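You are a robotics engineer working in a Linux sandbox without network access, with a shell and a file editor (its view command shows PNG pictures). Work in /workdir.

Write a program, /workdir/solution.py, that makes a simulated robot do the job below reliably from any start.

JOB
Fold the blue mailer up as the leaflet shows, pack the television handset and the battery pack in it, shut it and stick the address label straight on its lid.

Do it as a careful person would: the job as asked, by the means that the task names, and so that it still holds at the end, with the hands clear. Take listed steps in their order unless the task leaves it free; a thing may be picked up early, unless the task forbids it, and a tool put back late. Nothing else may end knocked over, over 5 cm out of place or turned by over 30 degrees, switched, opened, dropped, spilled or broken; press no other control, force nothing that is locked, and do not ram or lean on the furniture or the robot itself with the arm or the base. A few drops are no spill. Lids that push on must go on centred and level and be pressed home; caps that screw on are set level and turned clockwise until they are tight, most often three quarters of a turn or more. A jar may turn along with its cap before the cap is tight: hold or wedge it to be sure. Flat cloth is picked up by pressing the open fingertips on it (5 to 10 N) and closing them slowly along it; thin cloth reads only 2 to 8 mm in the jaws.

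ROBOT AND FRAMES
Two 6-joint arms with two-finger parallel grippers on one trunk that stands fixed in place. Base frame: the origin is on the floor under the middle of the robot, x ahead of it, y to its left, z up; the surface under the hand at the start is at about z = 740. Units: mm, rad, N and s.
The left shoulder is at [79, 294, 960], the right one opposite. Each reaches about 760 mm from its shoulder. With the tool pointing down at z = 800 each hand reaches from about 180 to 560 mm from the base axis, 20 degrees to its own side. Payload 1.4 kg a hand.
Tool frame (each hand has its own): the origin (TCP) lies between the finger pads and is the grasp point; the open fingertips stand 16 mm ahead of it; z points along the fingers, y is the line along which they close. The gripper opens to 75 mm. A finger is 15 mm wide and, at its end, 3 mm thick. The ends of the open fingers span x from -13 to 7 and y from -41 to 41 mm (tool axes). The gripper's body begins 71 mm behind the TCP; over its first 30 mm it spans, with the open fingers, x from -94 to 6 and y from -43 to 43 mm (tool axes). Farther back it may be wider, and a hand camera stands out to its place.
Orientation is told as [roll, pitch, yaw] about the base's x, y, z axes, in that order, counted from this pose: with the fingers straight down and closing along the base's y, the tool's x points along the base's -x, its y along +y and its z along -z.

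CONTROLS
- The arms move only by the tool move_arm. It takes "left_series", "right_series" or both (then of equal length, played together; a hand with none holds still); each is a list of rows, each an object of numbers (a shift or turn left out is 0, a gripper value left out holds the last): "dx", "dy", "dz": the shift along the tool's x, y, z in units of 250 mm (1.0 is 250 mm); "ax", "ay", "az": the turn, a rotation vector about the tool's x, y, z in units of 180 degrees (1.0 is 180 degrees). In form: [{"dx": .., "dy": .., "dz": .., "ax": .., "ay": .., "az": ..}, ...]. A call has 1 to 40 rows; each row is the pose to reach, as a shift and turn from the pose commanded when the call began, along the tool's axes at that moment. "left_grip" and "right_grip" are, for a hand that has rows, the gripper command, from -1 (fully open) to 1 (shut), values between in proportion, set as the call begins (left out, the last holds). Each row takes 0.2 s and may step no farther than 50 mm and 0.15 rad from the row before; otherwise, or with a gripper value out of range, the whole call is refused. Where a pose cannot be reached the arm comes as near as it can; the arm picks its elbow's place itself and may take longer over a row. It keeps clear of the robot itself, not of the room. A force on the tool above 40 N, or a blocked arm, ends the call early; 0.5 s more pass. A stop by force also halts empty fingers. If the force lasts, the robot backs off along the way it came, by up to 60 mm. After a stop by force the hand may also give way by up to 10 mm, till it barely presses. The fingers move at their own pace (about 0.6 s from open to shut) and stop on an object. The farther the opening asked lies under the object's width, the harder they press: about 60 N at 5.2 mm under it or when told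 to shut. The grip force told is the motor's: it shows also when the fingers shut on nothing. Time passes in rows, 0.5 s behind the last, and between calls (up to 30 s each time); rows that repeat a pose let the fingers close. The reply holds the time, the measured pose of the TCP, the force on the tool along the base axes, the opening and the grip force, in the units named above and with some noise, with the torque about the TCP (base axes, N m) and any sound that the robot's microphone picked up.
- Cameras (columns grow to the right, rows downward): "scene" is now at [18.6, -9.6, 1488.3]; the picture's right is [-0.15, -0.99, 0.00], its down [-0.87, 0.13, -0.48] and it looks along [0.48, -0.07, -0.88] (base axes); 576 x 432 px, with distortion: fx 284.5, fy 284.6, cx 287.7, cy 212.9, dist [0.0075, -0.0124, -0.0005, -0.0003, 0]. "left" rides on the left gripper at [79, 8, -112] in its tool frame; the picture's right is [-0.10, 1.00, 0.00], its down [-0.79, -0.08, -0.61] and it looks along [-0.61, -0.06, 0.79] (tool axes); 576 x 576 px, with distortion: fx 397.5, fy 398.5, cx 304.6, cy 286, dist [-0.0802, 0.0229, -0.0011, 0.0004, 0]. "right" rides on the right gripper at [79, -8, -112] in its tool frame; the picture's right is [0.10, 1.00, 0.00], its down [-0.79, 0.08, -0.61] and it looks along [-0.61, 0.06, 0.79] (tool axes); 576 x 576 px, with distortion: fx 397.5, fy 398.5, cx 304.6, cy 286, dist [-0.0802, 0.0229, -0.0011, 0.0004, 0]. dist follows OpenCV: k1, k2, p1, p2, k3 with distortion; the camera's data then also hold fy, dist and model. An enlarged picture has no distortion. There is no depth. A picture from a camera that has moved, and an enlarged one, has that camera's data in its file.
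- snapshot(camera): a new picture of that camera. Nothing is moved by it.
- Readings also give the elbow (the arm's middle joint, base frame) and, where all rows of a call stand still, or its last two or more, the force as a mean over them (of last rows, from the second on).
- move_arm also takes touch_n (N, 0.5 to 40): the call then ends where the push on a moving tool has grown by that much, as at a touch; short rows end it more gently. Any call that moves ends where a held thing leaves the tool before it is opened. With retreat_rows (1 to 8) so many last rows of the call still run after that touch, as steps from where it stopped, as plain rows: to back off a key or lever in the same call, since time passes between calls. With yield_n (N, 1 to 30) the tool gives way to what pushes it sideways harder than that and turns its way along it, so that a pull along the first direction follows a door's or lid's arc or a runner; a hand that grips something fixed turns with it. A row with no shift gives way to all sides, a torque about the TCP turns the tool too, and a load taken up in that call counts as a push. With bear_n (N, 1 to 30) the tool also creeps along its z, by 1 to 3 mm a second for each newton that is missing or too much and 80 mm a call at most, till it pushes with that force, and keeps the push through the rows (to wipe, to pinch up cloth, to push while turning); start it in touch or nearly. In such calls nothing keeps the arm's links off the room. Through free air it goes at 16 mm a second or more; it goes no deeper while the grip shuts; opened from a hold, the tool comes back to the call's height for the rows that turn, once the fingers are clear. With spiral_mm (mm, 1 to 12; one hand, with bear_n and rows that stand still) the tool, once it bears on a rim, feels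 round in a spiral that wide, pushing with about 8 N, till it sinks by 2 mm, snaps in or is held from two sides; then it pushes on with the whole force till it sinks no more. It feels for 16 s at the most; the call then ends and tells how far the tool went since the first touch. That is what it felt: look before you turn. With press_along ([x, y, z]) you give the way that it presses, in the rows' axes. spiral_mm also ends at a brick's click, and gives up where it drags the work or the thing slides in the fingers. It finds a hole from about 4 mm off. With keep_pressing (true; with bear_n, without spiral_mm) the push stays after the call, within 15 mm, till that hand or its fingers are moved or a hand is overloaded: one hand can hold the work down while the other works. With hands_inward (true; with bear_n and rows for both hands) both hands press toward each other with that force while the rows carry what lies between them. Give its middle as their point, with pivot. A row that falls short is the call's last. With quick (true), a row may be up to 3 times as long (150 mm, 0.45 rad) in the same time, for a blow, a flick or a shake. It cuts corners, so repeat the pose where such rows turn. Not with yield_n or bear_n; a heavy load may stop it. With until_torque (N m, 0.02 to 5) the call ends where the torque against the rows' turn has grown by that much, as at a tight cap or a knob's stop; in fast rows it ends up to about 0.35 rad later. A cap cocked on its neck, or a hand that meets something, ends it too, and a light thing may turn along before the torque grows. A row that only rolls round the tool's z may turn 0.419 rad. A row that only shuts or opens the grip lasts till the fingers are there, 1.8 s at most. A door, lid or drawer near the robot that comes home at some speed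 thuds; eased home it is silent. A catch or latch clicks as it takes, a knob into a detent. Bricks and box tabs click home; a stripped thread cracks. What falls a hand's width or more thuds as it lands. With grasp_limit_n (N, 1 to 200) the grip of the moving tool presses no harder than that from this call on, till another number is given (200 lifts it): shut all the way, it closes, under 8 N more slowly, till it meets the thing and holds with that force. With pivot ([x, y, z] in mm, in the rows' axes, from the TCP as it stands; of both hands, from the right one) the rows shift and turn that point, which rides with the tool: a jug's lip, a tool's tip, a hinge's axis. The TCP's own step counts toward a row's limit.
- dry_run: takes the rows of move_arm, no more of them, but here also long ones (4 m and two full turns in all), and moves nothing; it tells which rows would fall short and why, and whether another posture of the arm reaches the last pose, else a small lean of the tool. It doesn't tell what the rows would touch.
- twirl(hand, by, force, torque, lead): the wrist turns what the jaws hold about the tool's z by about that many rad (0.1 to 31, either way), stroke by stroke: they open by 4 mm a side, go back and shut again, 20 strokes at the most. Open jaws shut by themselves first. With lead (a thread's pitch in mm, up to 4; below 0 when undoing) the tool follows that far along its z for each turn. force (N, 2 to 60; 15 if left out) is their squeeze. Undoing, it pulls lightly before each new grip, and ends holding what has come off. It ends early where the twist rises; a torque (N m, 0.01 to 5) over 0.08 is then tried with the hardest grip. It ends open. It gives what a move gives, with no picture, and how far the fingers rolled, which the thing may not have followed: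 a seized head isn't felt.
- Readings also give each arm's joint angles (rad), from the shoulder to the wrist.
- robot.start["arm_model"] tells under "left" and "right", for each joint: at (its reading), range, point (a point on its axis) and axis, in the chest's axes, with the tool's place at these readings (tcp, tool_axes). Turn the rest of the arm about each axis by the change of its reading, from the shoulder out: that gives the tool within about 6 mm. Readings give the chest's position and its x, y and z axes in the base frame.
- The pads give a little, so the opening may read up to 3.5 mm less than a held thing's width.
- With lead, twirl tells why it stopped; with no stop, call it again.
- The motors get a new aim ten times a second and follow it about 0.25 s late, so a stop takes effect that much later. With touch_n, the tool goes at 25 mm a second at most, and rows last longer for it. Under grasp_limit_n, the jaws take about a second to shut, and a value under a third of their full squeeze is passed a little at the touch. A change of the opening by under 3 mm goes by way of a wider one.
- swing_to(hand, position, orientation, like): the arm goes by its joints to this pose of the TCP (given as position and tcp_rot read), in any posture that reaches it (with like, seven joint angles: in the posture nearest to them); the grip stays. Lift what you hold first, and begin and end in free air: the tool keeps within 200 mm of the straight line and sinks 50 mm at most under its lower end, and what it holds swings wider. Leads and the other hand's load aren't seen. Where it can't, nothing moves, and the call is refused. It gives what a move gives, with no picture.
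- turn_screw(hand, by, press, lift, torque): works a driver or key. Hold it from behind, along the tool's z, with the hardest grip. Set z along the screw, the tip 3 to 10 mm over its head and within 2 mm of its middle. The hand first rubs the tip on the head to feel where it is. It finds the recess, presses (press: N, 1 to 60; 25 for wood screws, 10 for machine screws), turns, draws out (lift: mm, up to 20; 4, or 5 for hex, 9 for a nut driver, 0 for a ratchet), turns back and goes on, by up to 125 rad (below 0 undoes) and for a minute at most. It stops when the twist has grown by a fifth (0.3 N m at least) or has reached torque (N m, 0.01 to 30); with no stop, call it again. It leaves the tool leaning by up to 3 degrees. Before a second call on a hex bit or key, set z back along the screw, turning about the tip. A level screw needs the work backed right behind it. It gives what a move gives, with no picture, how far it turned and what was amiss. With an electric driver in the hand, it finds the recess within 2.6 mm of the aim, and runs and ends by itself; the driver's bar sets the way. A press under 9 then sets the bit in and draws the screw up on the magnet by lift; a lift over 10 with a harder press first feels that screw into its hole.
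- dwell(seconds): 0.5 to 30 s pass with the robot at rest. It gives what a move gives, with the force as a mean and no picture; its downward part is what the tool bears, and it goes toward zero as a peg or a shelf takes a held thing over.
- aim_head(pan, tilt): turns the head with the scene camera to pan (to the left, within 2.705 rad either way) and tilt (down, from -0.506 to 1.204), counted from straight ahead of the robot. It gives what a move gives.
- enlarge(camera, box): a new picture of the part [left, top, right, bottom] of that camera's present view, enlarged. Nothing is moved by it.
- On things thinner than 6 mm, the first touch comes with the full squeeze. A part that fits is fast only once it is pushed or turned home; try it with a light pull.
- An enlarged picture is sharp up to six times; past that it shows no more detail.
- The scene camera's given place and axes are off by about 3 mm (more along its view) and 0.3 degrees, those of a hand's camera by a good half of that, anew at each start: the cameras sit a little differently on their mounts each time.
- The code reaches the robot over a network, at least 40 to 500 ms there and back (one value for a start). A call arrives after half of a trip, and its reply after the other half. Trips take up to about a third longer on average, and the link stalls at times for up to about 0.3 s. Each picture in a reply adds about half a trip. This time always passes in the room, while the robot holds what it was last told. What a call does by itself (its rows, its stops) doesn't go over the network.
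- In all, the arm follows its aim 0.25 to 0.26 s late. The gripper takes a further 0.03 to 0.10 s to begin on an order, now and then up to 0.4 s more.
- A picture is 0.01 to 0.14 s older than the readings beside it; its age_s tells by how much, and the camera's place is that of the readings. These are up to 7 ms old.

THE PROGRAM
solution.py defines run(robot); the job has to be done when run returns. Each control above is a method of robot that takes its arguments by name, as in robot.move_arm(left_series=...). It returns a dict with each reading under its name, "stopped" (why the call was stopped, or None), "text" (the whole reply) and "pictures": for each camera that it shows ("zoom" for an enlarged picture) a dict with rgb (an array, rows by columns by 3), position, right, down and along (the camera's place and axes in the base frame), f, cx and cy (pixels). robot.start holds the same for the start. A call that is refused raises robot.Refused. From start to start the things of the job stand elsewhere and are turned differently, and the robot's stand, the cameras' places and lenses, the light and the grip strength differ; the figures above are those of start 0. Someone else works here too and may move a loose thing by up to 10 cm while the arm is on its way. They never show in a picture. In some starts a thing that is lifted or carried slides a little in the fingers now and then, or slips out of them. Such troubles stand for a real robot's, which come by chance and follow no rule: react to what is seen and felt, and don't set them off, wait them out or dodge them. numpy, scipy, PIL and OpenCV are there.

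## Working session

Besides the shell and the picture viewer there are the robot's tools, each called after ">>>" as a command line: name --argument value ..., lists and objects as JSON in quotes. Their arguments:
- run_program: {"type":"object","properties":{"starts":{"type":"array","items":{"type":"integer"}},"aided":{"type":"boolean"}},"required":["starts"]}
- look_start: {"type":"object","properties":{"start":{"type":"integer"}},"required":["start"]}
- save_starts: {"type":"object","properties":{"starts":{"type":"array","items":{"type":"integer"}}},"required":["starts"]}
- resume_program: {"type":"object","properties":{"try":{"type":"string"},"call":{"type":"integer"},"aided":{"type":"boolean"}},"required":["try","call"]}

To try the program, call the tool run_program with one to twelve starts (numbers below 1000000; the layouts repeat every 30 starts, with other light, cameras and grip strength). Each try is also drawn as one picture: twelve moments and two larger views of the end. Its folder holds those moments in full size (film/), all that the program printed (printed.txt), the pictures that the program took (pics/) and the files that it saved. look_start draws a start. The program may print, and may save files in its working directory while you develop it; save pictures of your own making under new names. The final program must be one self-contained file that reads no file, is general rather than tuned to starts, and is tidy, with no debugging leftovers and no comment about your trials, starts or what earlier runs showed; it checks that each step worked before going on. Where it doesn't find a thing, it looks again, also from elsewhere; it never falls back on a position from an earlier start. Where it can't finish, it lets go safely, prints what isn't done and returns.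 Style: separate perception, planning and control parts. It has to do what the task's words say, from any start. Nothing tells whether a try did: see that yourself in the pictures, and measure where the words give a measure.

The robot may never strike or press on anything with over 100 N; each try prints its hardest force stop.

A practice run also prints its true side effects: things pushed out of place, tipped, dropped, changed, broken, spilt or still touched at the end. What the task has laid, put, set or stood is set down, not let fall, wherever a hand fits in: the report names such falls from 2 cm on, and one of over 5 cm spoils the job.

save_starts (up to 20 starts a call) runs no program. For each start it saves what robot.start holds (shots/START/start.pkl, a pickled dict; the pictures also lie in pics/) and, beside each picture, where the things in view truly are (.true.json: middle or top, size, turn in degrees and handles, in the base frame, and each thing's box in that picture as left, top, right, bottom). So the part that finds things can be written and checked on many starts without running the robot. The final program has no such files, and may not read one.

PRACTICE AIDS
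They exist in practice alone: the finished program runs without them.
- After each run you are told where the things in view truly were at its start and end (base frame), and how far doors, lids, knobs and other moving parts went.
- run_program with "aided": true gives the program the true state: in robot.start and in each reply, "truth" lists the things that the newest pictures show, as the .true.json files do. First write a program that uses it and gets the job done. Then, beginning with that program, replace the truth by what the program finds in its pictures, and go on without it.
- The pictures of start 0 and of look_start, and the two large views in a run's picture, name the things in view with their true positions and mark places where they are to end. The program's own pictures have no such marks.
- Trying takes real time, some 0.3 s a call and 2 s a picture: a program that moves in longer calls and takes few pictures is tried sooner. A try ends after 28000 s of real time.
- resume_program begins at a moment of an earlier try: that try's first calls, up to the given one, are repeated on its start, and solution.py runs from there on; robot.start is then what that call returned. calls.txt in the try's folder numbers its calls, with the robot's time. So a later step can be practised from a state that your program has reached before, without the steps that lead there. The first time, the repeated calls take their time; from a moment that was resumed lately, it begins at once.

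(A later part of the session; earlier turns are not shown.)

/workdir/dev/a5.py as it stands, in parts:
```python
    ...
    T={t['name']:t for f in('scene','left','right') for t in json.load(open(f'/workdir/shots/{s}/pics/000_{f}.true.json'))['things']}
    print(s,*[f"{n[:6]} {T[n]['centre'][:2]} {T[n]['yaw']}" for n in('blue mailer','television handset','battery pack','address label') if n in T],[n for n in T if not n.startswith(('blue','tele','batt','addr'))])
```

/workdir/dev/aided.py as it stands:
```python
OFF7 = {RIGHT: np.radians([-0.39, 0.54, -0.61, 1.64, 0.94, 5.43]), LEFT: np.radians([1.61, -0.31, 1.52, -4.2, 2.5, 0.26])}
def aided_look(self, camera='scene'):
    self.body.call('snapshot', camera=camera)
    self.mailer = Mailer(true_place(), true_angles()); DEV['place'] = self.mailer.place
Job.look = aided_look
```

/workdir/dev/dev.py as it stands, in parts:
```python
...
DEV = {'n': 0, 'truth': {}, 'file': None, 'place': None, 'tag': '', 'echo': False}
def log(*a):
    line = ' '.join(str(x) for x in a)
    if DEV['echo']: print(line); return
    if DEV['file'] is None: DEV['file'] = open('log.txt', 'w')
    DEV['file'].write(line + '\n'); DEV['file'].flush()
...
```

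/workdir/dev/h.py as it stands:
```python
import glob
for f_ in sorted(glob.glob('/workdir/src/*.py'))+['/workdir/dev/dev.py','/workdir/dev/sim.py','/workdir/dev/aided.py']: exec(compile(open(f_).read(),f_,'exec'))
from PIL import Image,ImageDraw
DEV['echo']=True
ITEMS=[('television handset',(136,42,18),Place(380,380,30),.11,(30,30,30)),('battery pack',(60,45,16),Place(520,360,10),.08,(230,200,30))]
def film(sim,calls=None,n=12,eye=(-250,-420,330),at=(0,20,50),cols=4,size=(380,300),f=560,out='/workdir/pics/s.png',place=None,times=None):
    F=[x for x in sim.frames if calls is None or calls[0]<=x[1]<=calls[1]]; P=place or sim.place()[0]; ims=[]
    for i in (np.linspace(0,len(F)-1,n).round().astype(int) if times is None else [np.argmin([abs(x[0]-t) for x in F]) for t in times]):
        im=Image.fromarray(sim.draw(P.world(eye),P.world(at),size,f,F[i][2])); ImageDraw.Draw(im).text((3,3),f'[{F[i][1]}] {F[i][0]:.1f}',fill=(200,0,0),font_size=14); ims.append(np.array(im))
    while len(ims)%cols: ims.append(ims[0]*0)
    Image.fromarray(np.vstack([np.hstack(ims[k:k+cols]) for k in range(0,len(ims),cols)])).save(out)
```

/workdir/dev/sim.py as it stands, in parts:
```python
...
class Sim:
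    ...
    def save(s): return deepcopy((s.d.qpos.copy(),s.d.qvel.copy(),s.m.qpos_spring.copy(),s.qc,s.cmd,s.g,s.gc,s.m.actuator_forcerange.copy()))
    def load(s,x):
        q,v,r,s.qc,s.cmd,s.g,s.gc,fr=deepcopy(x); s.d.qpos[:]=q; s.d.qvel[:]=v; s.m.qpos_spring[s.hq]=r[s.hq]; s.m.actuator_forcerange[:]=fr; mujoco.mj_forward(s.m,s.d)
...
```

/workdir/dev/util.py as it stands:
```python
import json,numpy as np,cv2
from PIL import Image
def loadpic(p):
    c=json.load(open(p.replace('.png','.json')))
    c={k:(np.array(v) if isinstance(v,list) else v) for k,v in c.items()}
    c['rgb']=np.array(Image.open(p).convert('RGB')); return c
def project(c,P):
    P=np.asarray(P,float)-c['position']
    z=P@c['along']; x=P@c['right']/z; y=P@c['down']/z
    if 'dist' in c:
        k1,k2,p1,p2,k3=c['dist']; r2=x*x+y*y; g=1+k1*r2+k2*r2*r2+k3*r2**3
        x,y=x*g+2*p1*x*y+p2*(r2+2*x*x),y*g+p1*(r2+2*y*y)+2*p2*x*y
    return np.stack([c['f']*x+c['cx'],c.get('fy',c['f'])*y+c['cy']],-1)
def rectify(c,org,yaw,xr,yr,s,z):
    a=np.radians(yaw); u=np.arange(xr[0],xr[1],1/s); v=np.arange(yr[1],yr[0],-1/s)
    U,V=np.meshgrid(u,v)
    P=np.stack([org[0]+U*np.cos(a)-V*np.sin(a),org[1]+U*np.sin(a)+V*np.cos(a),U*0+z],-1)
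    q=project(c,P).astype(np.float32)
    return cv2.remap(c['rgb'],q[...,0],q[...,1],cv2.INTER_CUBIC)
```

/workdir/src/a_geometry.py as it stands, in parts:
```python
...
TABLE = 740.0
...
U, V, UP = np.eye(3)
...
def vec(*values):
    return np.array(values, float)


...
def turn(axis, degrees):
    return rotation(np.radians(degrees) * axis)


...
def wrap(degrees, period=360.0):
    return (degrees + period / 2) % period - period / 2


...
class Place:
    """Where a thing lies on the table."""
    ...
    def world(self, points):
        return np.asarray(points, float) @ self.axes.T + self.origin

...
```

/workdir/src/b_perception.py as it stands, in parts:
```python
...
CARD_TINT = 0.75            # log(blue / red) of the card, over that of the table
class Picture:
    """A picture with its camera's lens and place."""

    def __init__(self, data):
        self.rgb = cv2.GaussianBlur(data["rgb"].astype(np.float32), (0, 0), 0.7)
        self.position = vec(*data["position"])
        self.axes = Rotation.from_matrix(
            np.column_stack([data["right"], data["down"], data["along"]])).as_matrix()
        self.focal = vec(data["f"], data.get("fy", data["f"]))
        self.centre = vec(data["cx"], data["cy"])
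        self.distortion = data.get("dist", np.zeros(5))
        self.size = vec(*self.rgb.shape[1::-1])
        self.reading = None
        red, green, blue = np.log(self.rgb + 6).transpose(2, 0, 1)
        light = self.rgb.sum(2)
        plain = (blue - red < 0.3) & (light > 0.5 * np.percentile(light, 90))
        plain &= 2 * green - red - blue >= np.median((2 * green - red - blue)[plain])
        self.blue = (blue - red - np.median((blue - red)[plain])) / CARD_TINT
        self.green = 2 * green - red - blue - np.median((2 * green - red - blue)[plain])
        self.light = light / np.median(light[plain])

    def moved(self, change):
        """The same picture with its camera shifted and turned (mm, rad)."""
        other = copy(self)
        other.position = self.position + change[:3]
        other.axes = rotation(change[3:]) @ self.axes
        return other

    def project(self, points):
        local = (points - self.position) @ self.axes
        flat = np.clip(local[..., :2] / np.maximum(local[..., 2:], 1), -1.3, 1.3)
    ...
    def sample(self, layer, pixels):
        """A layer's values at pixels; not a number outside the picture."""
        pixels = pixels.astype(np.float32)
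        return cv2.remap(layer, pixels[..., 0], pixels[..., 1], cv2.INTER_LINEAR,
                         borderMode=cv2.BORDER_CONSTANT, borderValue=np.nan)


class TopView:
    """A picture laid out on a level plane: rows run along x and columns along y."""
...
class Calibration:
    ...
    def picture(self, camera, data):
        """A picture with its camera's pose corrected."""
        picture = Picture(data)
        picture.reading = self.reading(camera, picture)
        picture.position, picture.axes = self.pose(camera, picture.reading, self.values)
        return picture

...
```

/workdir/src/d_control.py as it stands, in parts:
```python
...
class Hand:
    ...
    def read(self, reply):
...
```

View /workdir/pics/s.png

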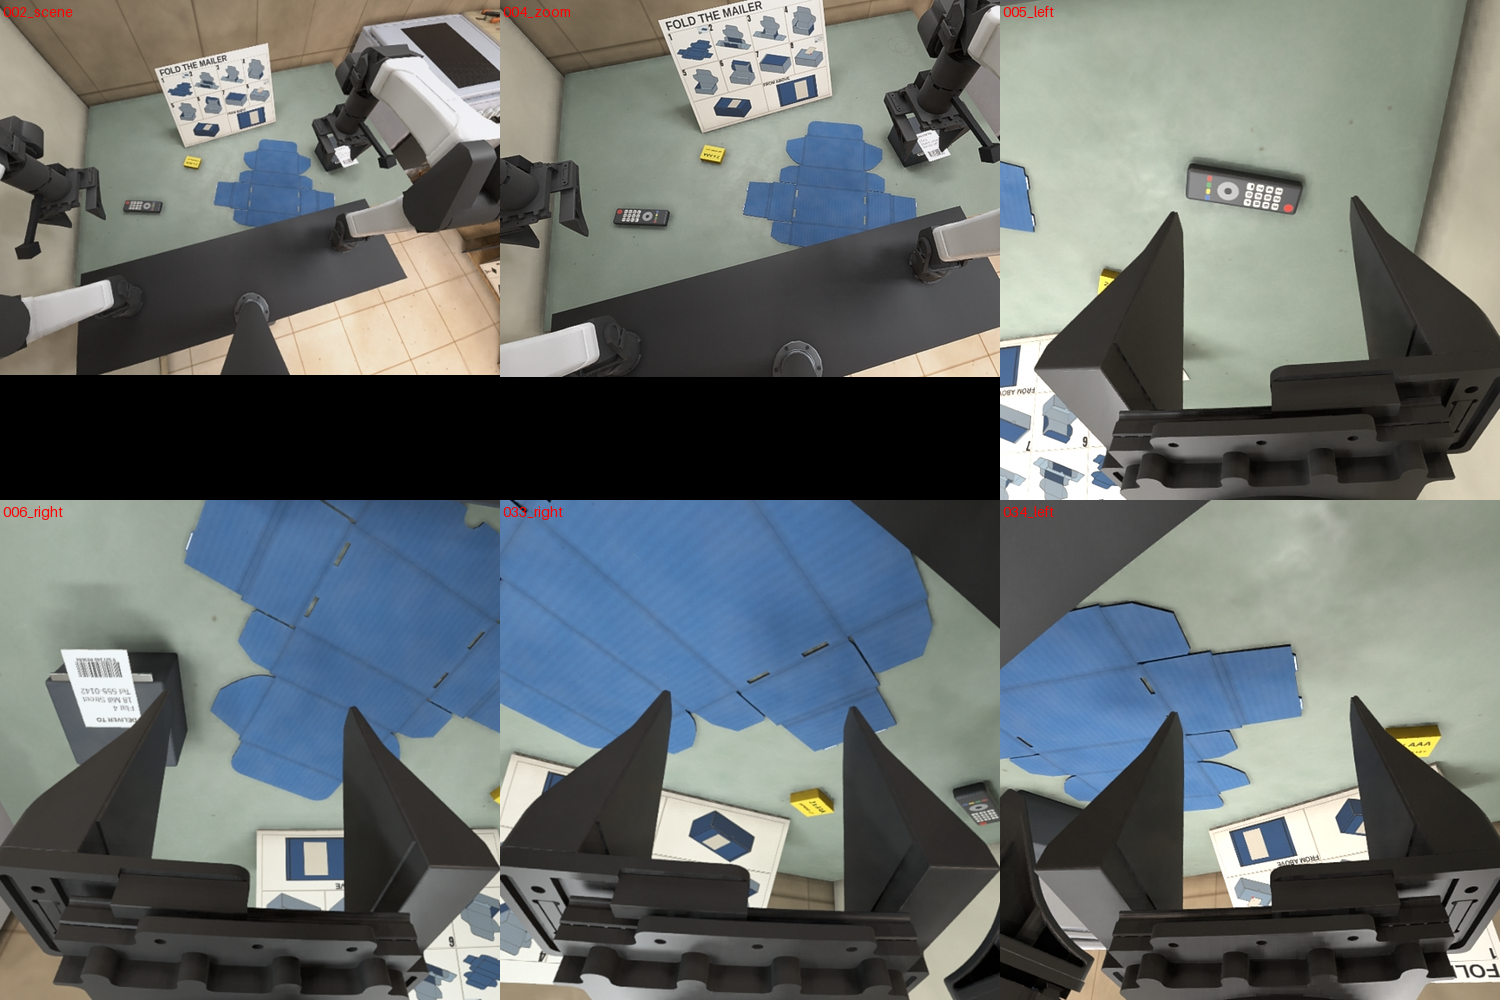

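```bash
cd /workdir; cat > src/b_things.py <<'E'


# ======================================================================================
# Perception: the loose things
# ======================================================================================

Thing = namedtuple("Thing", "name length width bottom top")
HANDSET = Thing("television handset", 136, 42, 0, 17)
BATTERY = Thing("battery pack", 60, 45, 0, 16)
LABEL = Thing("address label", 85, 62, 75, 75)
FEEDER = Thing("label feeder", 122, 122, 0, 75)


def corners(thing, margin=0.0):
    """A thing's corners in its own frame, whose x runs along its length."""
    x, y = thing.length / 2 + margin, thing.width / 2 + margin
    return np.array([(a * x, b * y, z) for z in (thing.top, thing.bottom)
                     for a, b in ((1, 1), (-1, 1), (-1, -1), (1, -1))], float)


def feeder_of(label):
    """The feeder's place from that of the label, whose x points to its free end."""
    return Place(*label.world(-40 * U)[:2], label.yaw)


def likeness(picture, thing):
    """For each pixel, from 0 to 1, how far it has the thing's main colour."""
    if thing is BATTERY:
        return np.clip(np.minimum(picture.green - 0.3, -picture.blue - 0.4) / 0.5, 0, 1)
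    plain = np.clip((0.55 - np.abs(picture.blue)) / 0.2, 0, 1)
    if thing is HANDSET:
        return np.clip((0.68 - picture.light) / 0.2, 0, 1) * plain
    return np.clip((picture.light - 2.5 * picture.green - 1.28) / 0.25, 0, 1) * plain


def cover(layer, polygon):
    """The sum of a layer over a convex polygon, and the polygon's area."""
    low = np.clip(np.floor(polygon.min(0)).astype(int) - 1, 0, None)
    patch = layer[low[1]:max(int(polygon[:, 1].max()) + 3, 0),
                  low[0]:max(int(polygon[:, 0].max()) + 3, 0)]
    if patch.size == 0:
        return 0.0, 0.0
    fine = np.zeros(np.array(patch.shape) * 4, np.uint8)
    hull = cv2.convexHull(np.round(((polygon - low) * 4 + 1.5) * 16).astype(np.int32))
    cv2.fillConvexPoly(fine, hull, 255, shift=4)
    mask = cv2.resize(fine, patch.shape[::-1], interpolation=cv2.INTER_AREA) / 255
    return (mask * patch).sum(), mask.sum()


def climb(score, start, steps, rounds=5):
    """Maximise a score by trying steps along each unknown, halving them round by round."""
    best, value = np.array(start, float), score(start)
    for size in 0.5 ** np.arange(rounds):
        for _ in range(8):
            before = value
            for move in np.vstack([steps, -steps]) * size:
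                trial = score(best + move)
                if trial > value:
                    best, value = best + move, trial
            if value == before:
                break
    return best, value


def find_thing(picture, thing, near=None):
    """Where a thing lies (its yaw is that of its length, up to a half turn), or None."""
    colour = likeness(picture, thing)
    scale = picture.focal[0] / np.linalg.norm(picture.position - vec(400, 0, TABLE))
    size = 2 * int(4 * scale + 1) + 1
    solid = np.maximum(colour, cv2.morphologyEx(colour, cv2.MORPH_CLOSE, np.ones((size, size))))
    solid = np.maximum(solid, _small_holes(solid, (60 * scale) ** 2))
    for guess in _candidates(picture, thing, solid, near):
        def score(p):
            total, area = cover(solid, picture.project(Place(*p).world(corners(thing))))
            return total - area / 2

        place = Place(*climb(score, guess, np.diag([4.0, 4.0, 4.0]))[0])
        outline = picture.project(place.world(corners(thing)))
        total, area = cover(solid, outline)
        wide_total, wide_area = cover(solid, picture.project(place.world(corners(thing, 8))))
        plain, core = cover(colour, picture.project(place.world(corners(thing, -6)[:4])))
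        inside = (outline > 0).all() and (outline < picture.size).all()
        printed = thing is BATTERY or plain < 0.95 * core
        if DEV.get("v"): print("   cand", thing.name, guess, inside, round(total / max(area, 1), 2), round((wide_total - total) / max(wide_area - area, 1), 2), round(plain / max(core, 1), 2))  # DEV
        if (inside and printed and total > 0.82 * area
                and wide_total - total < 0.35 * (wide_area - area)):
            return replace(place, yaw=wrap(place.yaw - 180, 180) + 180)
    return None


def _small_holes(layer, largest):
    labels, _ = ndimage.label(layer < 0.5)
    holes = (np.bincount(labels.ravel()) < largest)[labels] & (labels > 0)
    return cv2.dilate(holes.astype(np.float32), np.ones((3, 3)))


def _candidates(picture, thing, solid, near):
    """The few places where a patch of about the thing's shape stands out best."""
    cell, radius = 4.0, 24
    view = TopView(picture, thing.top, cell)
    layer = np.pad(np.nan_to_num(picture.sample(solid, picture.project(view.points))), radius)
    grid = np.stack(np.mgrid[-radius:radius + 1, -radius:radius + 1], -1) * cell
    yaws, scores = np.arange(0, 180, 10.0), []
    for yaw in yaws:
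        beyond = (np.abs(grid @ turn(UP, yaw)[:2, :2]) - corners(thing)[0, :2]).max(-1)
        inner, ring = beyond < 0, (beyond > 8) & (beyond < 24)
        template = (inner / inner.sum() - ring / ring.sum()).astype(np.float32)
        scores.append(cv2.matchTemplate(layer, template, cv2.TM_CCORR))
    best, turns = np.max(scores, 0), yaws[np.argmax(scores, 0)]
    if near:
        best[np.linalg.norm(view.points - near.origin, axis=-1) > 170] = 0
    for _ in range(4):
        index = np.unravel_index(best.argmax(), best.shape)
        if best[index] < 0.45:
            return
        yield vec(*view.points[index][:2], turns[index])
        best[np.linalg.norm(view.points - view.points[index], axis=-1) < 50] = 0
E
cat > /tmp/t7.py <<'E'
exec(open('/workdir/dev/h.py').read()); exec(open('/workdir/dev/util.py').read().split('def project')[0])
import json
def ev(pic,T):
    o=''
    for th in(HANDSET,BATTERY,LABEL):
        p=find_thing(pic,th); t=T[th.name]
        o+=' | '+('-' if p is None else f"{p.x-t['centre'][0]:.0f} {p.y-t['centre'][1]:.0f} {wrap(p.yaw-t['yaw']-(90 if th is LABEL else 0),180):.0f}").ljust(10)
    return o
for s in range(0,20):
    st=pickle.load(open(f'/workdir/shots/{s}/start.pkl','rb')); T={t['name']:t for t in json.load(open(f'shots/{s}/pics/000_scene.true.json'))['things']}
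    t=time.time(); print(f'{s:2d}',*[ev(Picture(st['pictures'][c]),T)+' #' for c in('scene','left','right')],round(time.time()-t,1))
    if s==9: T9=T
for f in sorted(glob.glob('runs/022_start9/pics/*.png'))[3:]:
    o=ev(Picture(loadpic(f)),T9)
    if any(c.isdigit() for c in o): print(f[-14:],o)
E
python3 /tmp/t7.py
```

```text
 0  | 7 1 1      | -          | -          #  | -          | -          | -          #  | -          | -          | -          # 1.3
 1  | -          | -          | -          #  | -          | -6 -15 6   | -          #  | -          | -          | -          # 1.5
 2  | -          | -          | 5 5 0      #  | -          | -          | -          #  | -          | -          | 155 245 50 # 1.3
 3  | -          | -          | -1 4 0     #  | -          | -          | -          #  | -          | -          | -          # 1.5
 4  | -          | -          | -          #  | -          | -          | 210 365 -21 #  | -          | -          | -          # 1.3
 5  | -          | -          | -          #  | -          | -          | 153 969 13 #  | -          | -          | -          # 1.5
 6  | -          | -          | -          #  | -          | -          | -          #  | -          | -          | 153 179 -86 # 1.5
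 7  | 97 -557 32 | -          | -          #  | -          | -19 14 1   | -          #  | -          | -          | -          # 1.2
 8  | -          | -          | -          #  | -          | -          | -          #  | -          | -          | -          # 1.5
 9  | -          | -          | -          #  | -          | -          | -          #  | -          | -          | -          # 1.5
10  | -          | -          | -          #  | -          | -9 6 1     | -          #  | -          | -          | -          # 1.5
11  | -          | -          | -          #  | -          | -          | 162 454 53 #  | -          | -          | -          # 1.4
12  | -          | -          | 284 487 86 #  | 8 1 -2     | 11 -8 -3   | -          #  | -          | -          | -          # 1.4
13  | -2 1 1     | -          | -          #  | -          | -          | -          #  | -          | -          | -          # 1.3
14  | -          | -          | -          #  | -          | -          | -          #  | -          | -          | -          # 1.4
15  | -          | -          | -          #  | -2 8 -1    | 1 8 -1     | -          #  | -          | -          | -          # 1.4
16  | -          | -          | -          #  | -8 -10 1   | -          | -          #  | -          | -          | -          # 1.4
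17  | -          | -          | -          #  | -          | -          | -          #  | -          | -          | -          # 1.5
18  | -          | -          | 6 0 -2     #  | -          | -          | -          #  | -          | -          | -          # 1.2
19  | -          | -          | -          #  | -          | 8 -8 2     | -          #  | -          | -          | -          # 1.4
/002_scene.png  | -          | -          | -8 -1 -1  
s/004_zoom.png  | -          | -          | -8 -2 -0  
/006_right.png  | -          | -          | -3 -6 -0  
s/040_left.png  | -          | 6 -15 -4   | 202 584 -87
/041_right.png  | -          | -          | -4 -6 0   
```

```bash
cd /workdir; cat > /tmp/t8.py <<'E'
exec(open('/workdir/dev/h.py').read()); exec(open('/workdir/dev/util.py').read().split('def project')[0])
import json
DEV['v']=1; ims=[]
for f in('runs/022_start9/pics/004_zoom.png','runs/022_start9/pics/005_left.png','shots/5/pics/000_scene.png'):
    pic=Picture(loadpic(f)); print(f)
    for th in(HANDSET,BATTERY,LABEL): find_thing(pic,th)
    L=np.dstack([likeness(pic,th) for th in(HANDSET,BATTERY,LABEL)])*255
    ims.append(np.vstack([pic.rgb[:330],L[:330]]).astype(np.uint8))
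Image.fromarray(np.hstack(ims)).resize((1500,573)).save('pics/s.png')
E
python3 /tmp/t8.py
```

```text
runs/022_start9/pics/004_zoom.png
   cand television handset [ 376. -432.   10.] True 0.91 0.35 0.99
   cand television handset [156. 436.  90.] True 0.97 0.6 1.0
   cand television handset [352. 300.  80.] True 0.64 0.07 0.35
   cand television handset [420. 468.  10.] True 0.92 0.43 0.83
   cand battery pack [496.  96.  60.] True 0.62 0.0 0.62
   cand address label [ 340. -476.    0.] True 0.88 0.08 0.92
runs/022_start9/pics/005_left.png
   cand television handset [784. 320. 170.] True 1.0 0.86 1.0
   cand television handset [836.  44.  90.] True 1.0 0.84 1.0
   cand television handset [468. 452.  10.] True 0.98 0.48 1.0
   cand television handset [456. 160. 130.] True 0.94 0.52 1.0
   cand address label [580. -76. 150.] False 0.98 0.6 0.51
   cand address label [ 820. -228.  150.] True 0.99 0.97 0.22
   cand address label [ 828. -112.   90.] True 0.98 0.84 0.6
   cand address label [ 656. -112.   70.] False 1.0 0.71 0.74
shots/5/pics/000_scene.png
   cand television handset [ 448. -440.    0.] True 0.82 0.25 0.95
   cand television handset [448. 576.  20.] True 0.96 0.41 0.99
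   cand television handset [524. 656.   0.] True 1.0 0.97 1.0
   cand television handset [524. 596.  10.] True 0.96 0.51 0.99
   cand battery pack [432. 168.  90.] True 0.75 0.01 0.91
   cand address label [ 408. -476.  170.] True 0.92 0.11 0.97
   cand address label [128. 436.  90.] True 1.0 0.88 1.0
   cand address label [ 808. -652.    0.] True 1.0 0.95 1.0
   cand address label [128. 628.  90.] True 1.0 0.72 1.0
```

View /workdir/pics/s.png

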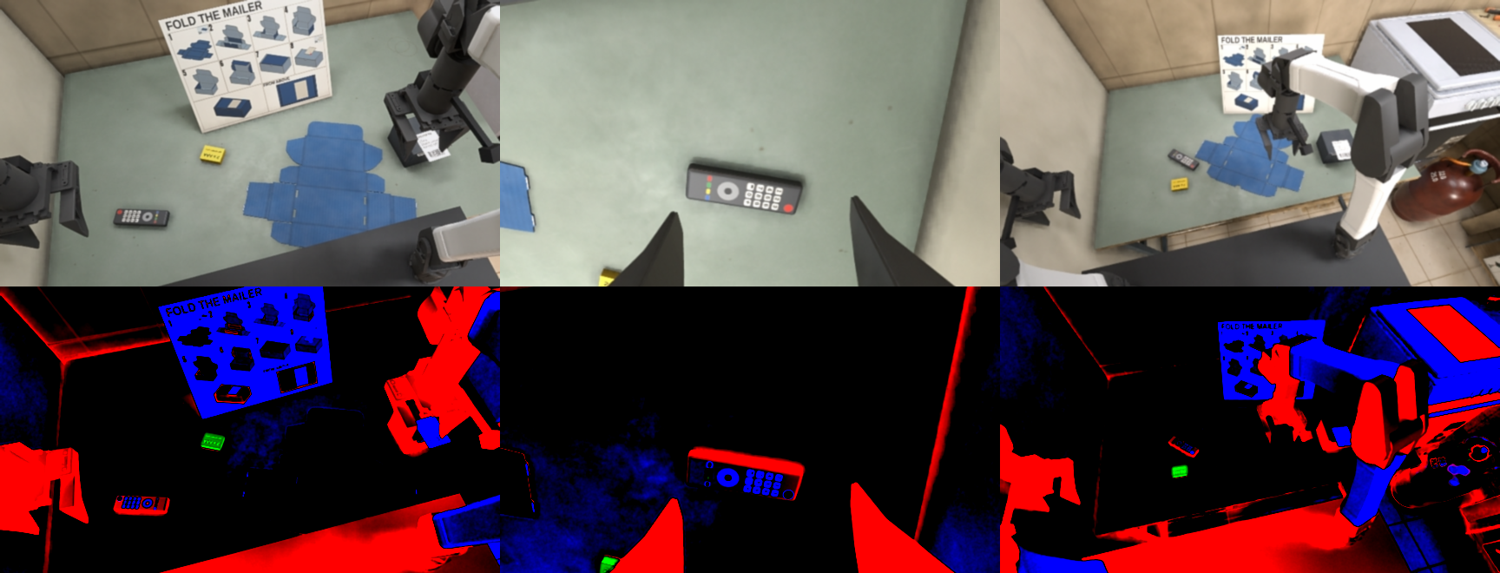

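```bash
cd /workdir; python3 - <<'E'
p=open('src/b_things.py').read()
a=p.index("def likeness"); b=p.index("def cover")
p=p[:a]+'''def ramp(values, zero, one):
    return np.clip((values - zero) / (one - zero), 0, 1)


def outline_layer(picture, thing):
    """For each pixel, from 0 to 1, how far it may belong to the thing."""
    if thing is LABEL:
        return (ramp(picture.light - 2.5 * picture.green, 1.3, 1.55)
                * ramp(np.abs(picture.blue), 0.55, 0.35))
    foreign = [ramp(picture.green, -0.04, -0.11), ramp(picture.light, 0.6, 0.35),
               ramp(picture.blue, -0.25, -0.6)]
    return np.max(foreign, 0) * ramp(picture.blue, 0.45, 0.25)


def looks_like(picture, thing, place):
    """Whether the print and the surroundings at a place are those of the thing."""
    def share(mask, margin=-3.0, shift=0.0):
        face = place.world(corners(thing, margin)[:4] + shift * U)
        total, area = cover(mask.astype(np.float32), picture.project(face))
        return total / max(area, 1)

    if thing is BATTERY:
        return share((picture.green > 0.4) & (picture.blue < -0.6)) > 0.5
    if thing is HANDSET:
        red = (picture.green < -0.4) & (picture.blue < -0.45)
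        keys = picture.light > 1.2 * cv2.blur(picture.light, (15, 15))
        return 0.002 < share(red) < 0.1 and share(keys) > 0.03
    dark = (picture.light < 0.8) & (picture.blue < 0.5)
    return 0.02 < share(picture.light < 1.15) < 0.5 and share(dark, 20) - share(dark) / 3 > 0.3


'''+p[b:]
a=p.index("def find_thing"); b=p.index("def _small_holes")
p=p[:a]+'''def find_thing(picture, thing, near=None):
    """Where a thing lies (its yaw is that of its length, up to a half turn), or None."""
    layer = outline_layer(picture, thing)
    scale = picture.focal[0] / np.linalg.norm(picture.position - vec(400, 0, TABLE))
    layer = np.maximum(layer, _small_holes(layer, (50 * scale) ** 2))

    def score(p):
        total, area = cover(layer, picture.project(Place(*p).world(corners(thing))))
        return total - area / 2

    for guess in _candidates(picture, thing, layer, near):
        place = Place(*climb(score, guess, np.diag([4.0, 4.0, 4.0]))[0])
        outline = picture.project(place.world(corners(thing)))
        total, area = cover(layer, outline)
        wide_total, wide_area = cover(layer, picture.project(place.world(corners(thing, 10))))
        whole = (outline > 0).all() and (outline < picture.size).all() and total > 0.82 * area
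        alone = wide_total - total < 0.4 * (wide_area - area)
        if DEV.get("v"): print("   cand", thing.name, guess, whole, round(total / max(area, 1), 2), round((wide_total - total) / max(wide_area - area, 1), 2), looks_like(picture, thing, place))  # DEV
        if whole and alone and looks_like(picture, thing, place):
            return replace(place, yaw=place.yaw % 180 - 180 + 360 * (place.yaw % 180 < 90))
    return None


'''+p[b:]
p=p.replace("return replace(place, yaw=place.yaw % 180 - 180 + 360 * (place.yaw % 180 < 90))","return replace(place, yaw=180 + wrap(place.yaw, 180))")
p=p.replace("for _ in range(4):\n        index","for _ in range(6):\n        index")
p=p.replace("""    layer = np.pad(np.nan_to_num(picture.sample(solid, picture.project(view.points))), radius)
""","""    layer = np.nan_to_num(picture.sample(layer, picture.project(view.points)), nan=0.6)
    layer = np.pad(layer, radius, constant_values=0.6)
""").replace("def _candidates(picture, thing, solid, near)","def _candidates(picture, thing, layer, near)")
open('src/b_things.py','w').write(p)
E
sed -i 's/likeness/outline_layer/; s/^DEV\[.v.\]=1; //; s/^ims=\[\]/ims=[]/' /tmp/t8.py; python3 /tmp/t8.py; python3 /tmp/t7.py
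```

```text
runs/022_start9/pics/004_zoom.png
runs/022_start9/pics/005_left.png
shots/5/pics/000_scene.png
 0  | -          | -          | -          #  | -11 5 1    | -28 6 -2   | -          #  | -          | -          | -          # 2.0
 1  | -          | 4 3 -5     | -          #  | -7 -18 3   | -8 -15 2   | -          #  | -          | -          | -          # 1.5
 2  | -          | -          | 5 5 0      #  | -          | -          | -          #  | -          | -          | -          # 2.0
 3  | -          | -          | -1 4 0     #  | -          | -3 -13 1   | -          #  | -          | -          | -          # 1.8
 4  | -          | -          | -          #  | -          | -          | -          #  | -          | -          | -          # 2.3
 5  | -          | 4 -2 1     | 6 -8 -2    #  | -          | -15 -20 0  | -          #  | -          | -          | -          # 1.6
 6  | -          | -          | -          #  | -          | -20 -9 0   | -          #  | -          | -          | 251 324 7  # 1.9
 7  | -          | 4 -2 -2    | -          #  | -          | -20 14 0   | -          #  | -          | -          | -          # 1.6
 8  | -          | -          | -          #  | -          | -31 8 2    | -          #  | -          | -          | -          # 1.9
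 9  | -          | -          | -          #  | -          | -19 0 0    | -          #  | -          | -          | -          # 1.9
10  | 2 -1 1     | 6 1 -0     | -          #  | -          | -10 6 1    | -          #  | -          | -          | -          # 1.8
11  | -          | -          | -          #  | 21 -8 -5   | 13 -24 -10 | -          #  | -          | -          | -          # 1.8
12  | -          | -4 -1 -4   | -          #  | 11 1 -2    | 10 -9 -0   | -          #  | -          | -          | -          # 1.4
13  | -          | -0 2 1     | -          #  | -          | -1 -12 2   | 250 407 -16 #  | -          | -          | -          # 1.6
14  | -          | -          | -          #  | -4 -28 1   | 4 -29 1    | -          #  | -          | -          | -          # 2.1
15  | -          | 1 8 2      | -          #  | 0 6 -2     | 2 8 -1     | -          #  | -          | -          | -          # 1.4
16  | -          | 2 4 2      | -          #  | -7 -10 2   | -          | -          #  | -          | -          | -          # 2.1
17  | -          | 7 7 6      | -          #  | -          | -          | -          #  | -          | -          | -          # 1.9
18  | -          | -          | 6 0 -2     #  | -          | -          | -          #  | -          | -          | -          # 1.8
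19  | -          | -          | -          #  | -          | 6 -8 -2    | 360 300 66 #  | -          | -          | -          # 1.6
/002_scene.png  | -          | -9 -2 0    | -8 -1 -1  
s/004_zoom.png  | -12 -1 0   | -9 -2 -1   | -8 -2 -1  
s/005_left.png  | -10 -10 2  | -          | -         
/006_right.png  | -          | -          | -3 -6 0   
s/010_left.png  | -          | -6 -7 2    | -         
/029_right.png  | -10 6 1    | -5 2 0     | -         
/033_right.png  | -          | 1 4 0      | -         
/039_scene.png  | -          | -9 -1 1    | -         
s/040_left.png  | -2 -9 2    | 7 -16 -67  | -         
/041_right.png  | -          | -          | -4 -6 0   
```

View /workdir/pics/s.png

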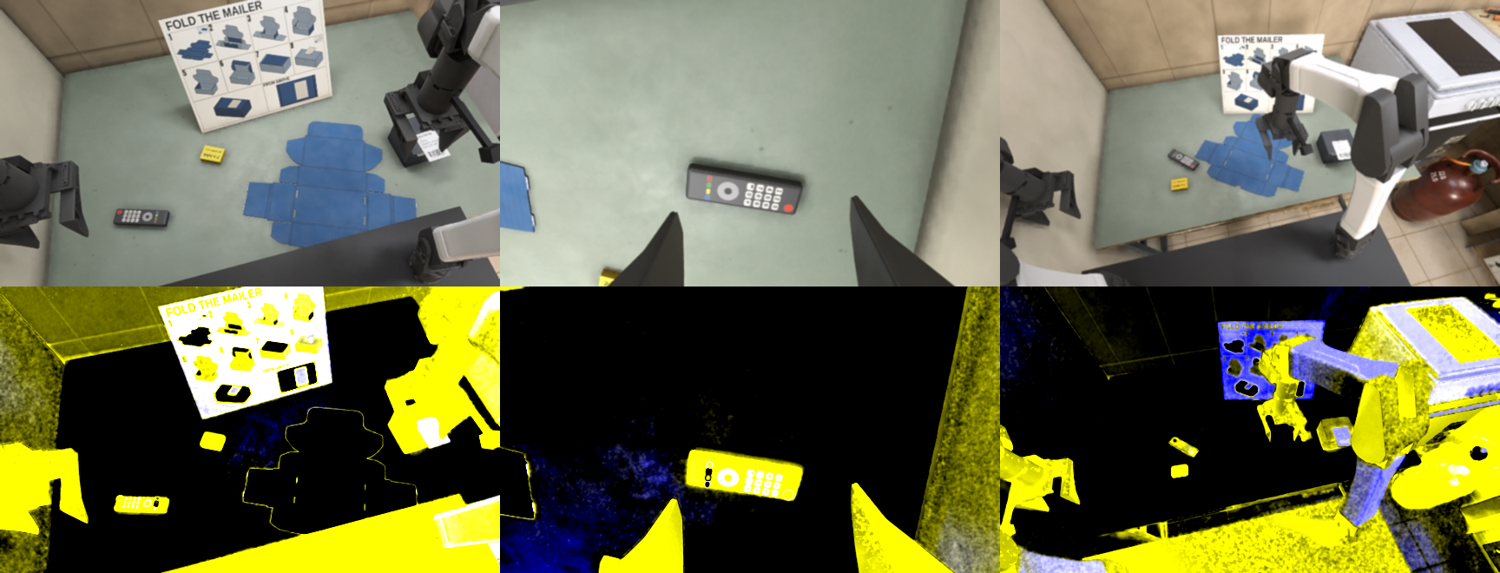

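```bash
cd /workdir; python3 - <<'E'
p=open('src/b_perception.py').read()
a=p.index("        red, green, blue = np.log"); b=p.index("    def moved")
p=p[:a]+'''        red, green, blue = np.log(self.rgb + 6).transpose(2, 0, 1)
        layers = np.dstack([blue - red, 2 * green - red - blue, self.rgb.sum(2)])
        table = self._table_colour(layers)
        self.blue = (layers[..., 0] - table[0]) / CARD_TINT
        self.green = layers[..., 1] - table[1]
        self.light = layers[..., 2] / table[2]

    def _table_colour(self, layers):
        """The colour that the greener of the plain pixels on the table top have."""
        x, y = np.mgrid[270:640:4.0, -560:460:4.0]
        seen = self.sample(layers, self.project(np.stack([x, y, x * 0 + TABLE], -1))).reshape(-1, 3)
        plain = seen[(np.abs(seen[:, 0]) < 0.3) & (seen[:, 2] > 150) & (seen[:, 1] > 0.05)]
        if len(plain) < 30:
            return vec(0, 0.14, np.percentile(layers[..., 2], 80))
        return np.median(plain[plain[:, 1] >= np.percentile(plain[:, 1], 25)], 0)

'''+p[b:]
p=p.replace('''    """A picture with its camera's lens and place."""''','''    """A picture with its camera's lens and place, and its colours measured against the table's."""''')
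open('src/b_perception.py','w').write(p)
p=open('src/b_things.py').read()
p=p.replace("""    if near:
        best[np.linalg.norm(view.points - near.origin, axis=-1) > 170] = 0
""","""    if near:
        best[np.linalg.norm(view.points - near.origin, axis=-1) > 170] = 0
    best[view.points[..., 0] > (620 if thing is LABEL else 780)] = 0
""")
p=p.replace("""    if thing is BATTERY:
        return share((picture.green > 0.4) & (picture.blue < -0.6)) > 0.5
""","""    if thing is BATTERY:
        return share((picture.green > 0.3) & (picture.blue < -0.6)) > 0.5
""").replace("(picture.green < -0.4) & (picture.blue < -0.45)","(picture.green < -0.3) & (picture.blue < -0.3)")
open('src/b_things.py','w').write(p)
E
python3 /tmp/t7.py | cut -c1-125 | head -24
```

```text
 0  | 6 0 1      | -          | 6 0 0      #  | -13 4 1    | -28 6 -2   | -          #  | -          | -          | -        
 1  | 5 1 -2     | 5 2 -7     | 1 -1 -0    #  | -8 -18 3   | -8 -15 2   | -          #  | -          | -          | -        
 2  | 6 7 2      | -          | -          #  | -          | -          | -          #  | -          | -          | -        
 3  | -2 2 0     | -          | -          #  | -          | -3 -13 1   | -          #  | -          | -          | -        
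 4  | 0 -7 0     | -          | -          #  | -          | -          | -          #  | -          | -          | -        
 5  | 6 -2 -1    | 4 -1 2     | 8 -7 -4    #  | -          | -15 -20 0  | -          #  | -          | -          | -        
 6  | -3 2 0     | -          | -          #  | -          | -20 -9 0   | 226 374 14 #  | -          | -          | -        
 7  | 2 -0 0     | 5 -2 -2    | -          #  | -          | -20 14 0   | -          #  | -          | -          | -        
 8  | 2 -4 2     | -          | -          #  | -          | -31 8 2    | -          #  | -          | -          | -        
 9  | -12 -0 0   | -          | -          #  | -          | -20 0 0    | -          #  | -          | -          | -        
10  | 3 -1 -1    | 6 2 0      | -          #  | -          | -10 6 1    | -          #  | -          | -          | -        
11  | 3 -2 1     | -          | -          #  | 20 -8 -5   | 12 -23 -11 | -          #  | -          | -          | -        
12  | -4 -4 -1   | -          | -          #  | 11 1 -2    | 10 -9 -0   | -          #  | -          | -          | -        
13  | 0 1 1      | 0 2 2      | -          #  | -          | -1 -12 2   | -          #  | -          | -          | -        
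14  | 2 7 0      | -          | -          #  | -4 -28 1   | 4 -29 1    | -          #  | -          | -          | -        
15  | -          | 1 8 2      | -          #  | -0 6 -2    | 1 8 -2     | -          #  | -          | -          | -        
16  | -          | 3 4 2      | -          #  | -7 -10 2   | -          | -          #  | -          | -          | -        
17  | 5 7 -0     | 7 8 5      | -          #  | -          | -          | -          #  | -          | -          | -        
18  | 6 4 1      | -          | 5 -0 -1    #  | -          | -          | -          #  | -          | -          | -        
19  | -          | -          | -          #  | -          | 6 -8 -2    | -          #  | -          | -          | -        
/002_scene.png  | -11 -2 -0  | -9 -2 1    | -8 -1 -1  
s/004_zoom.png  | -12 -0 0   | -9 -2 -1   | -8 -2 -0  
s/005_left.png  | -10 -8 2   | -          | -         
/006_right.png  | -          | -          | -3 -6 0   
```

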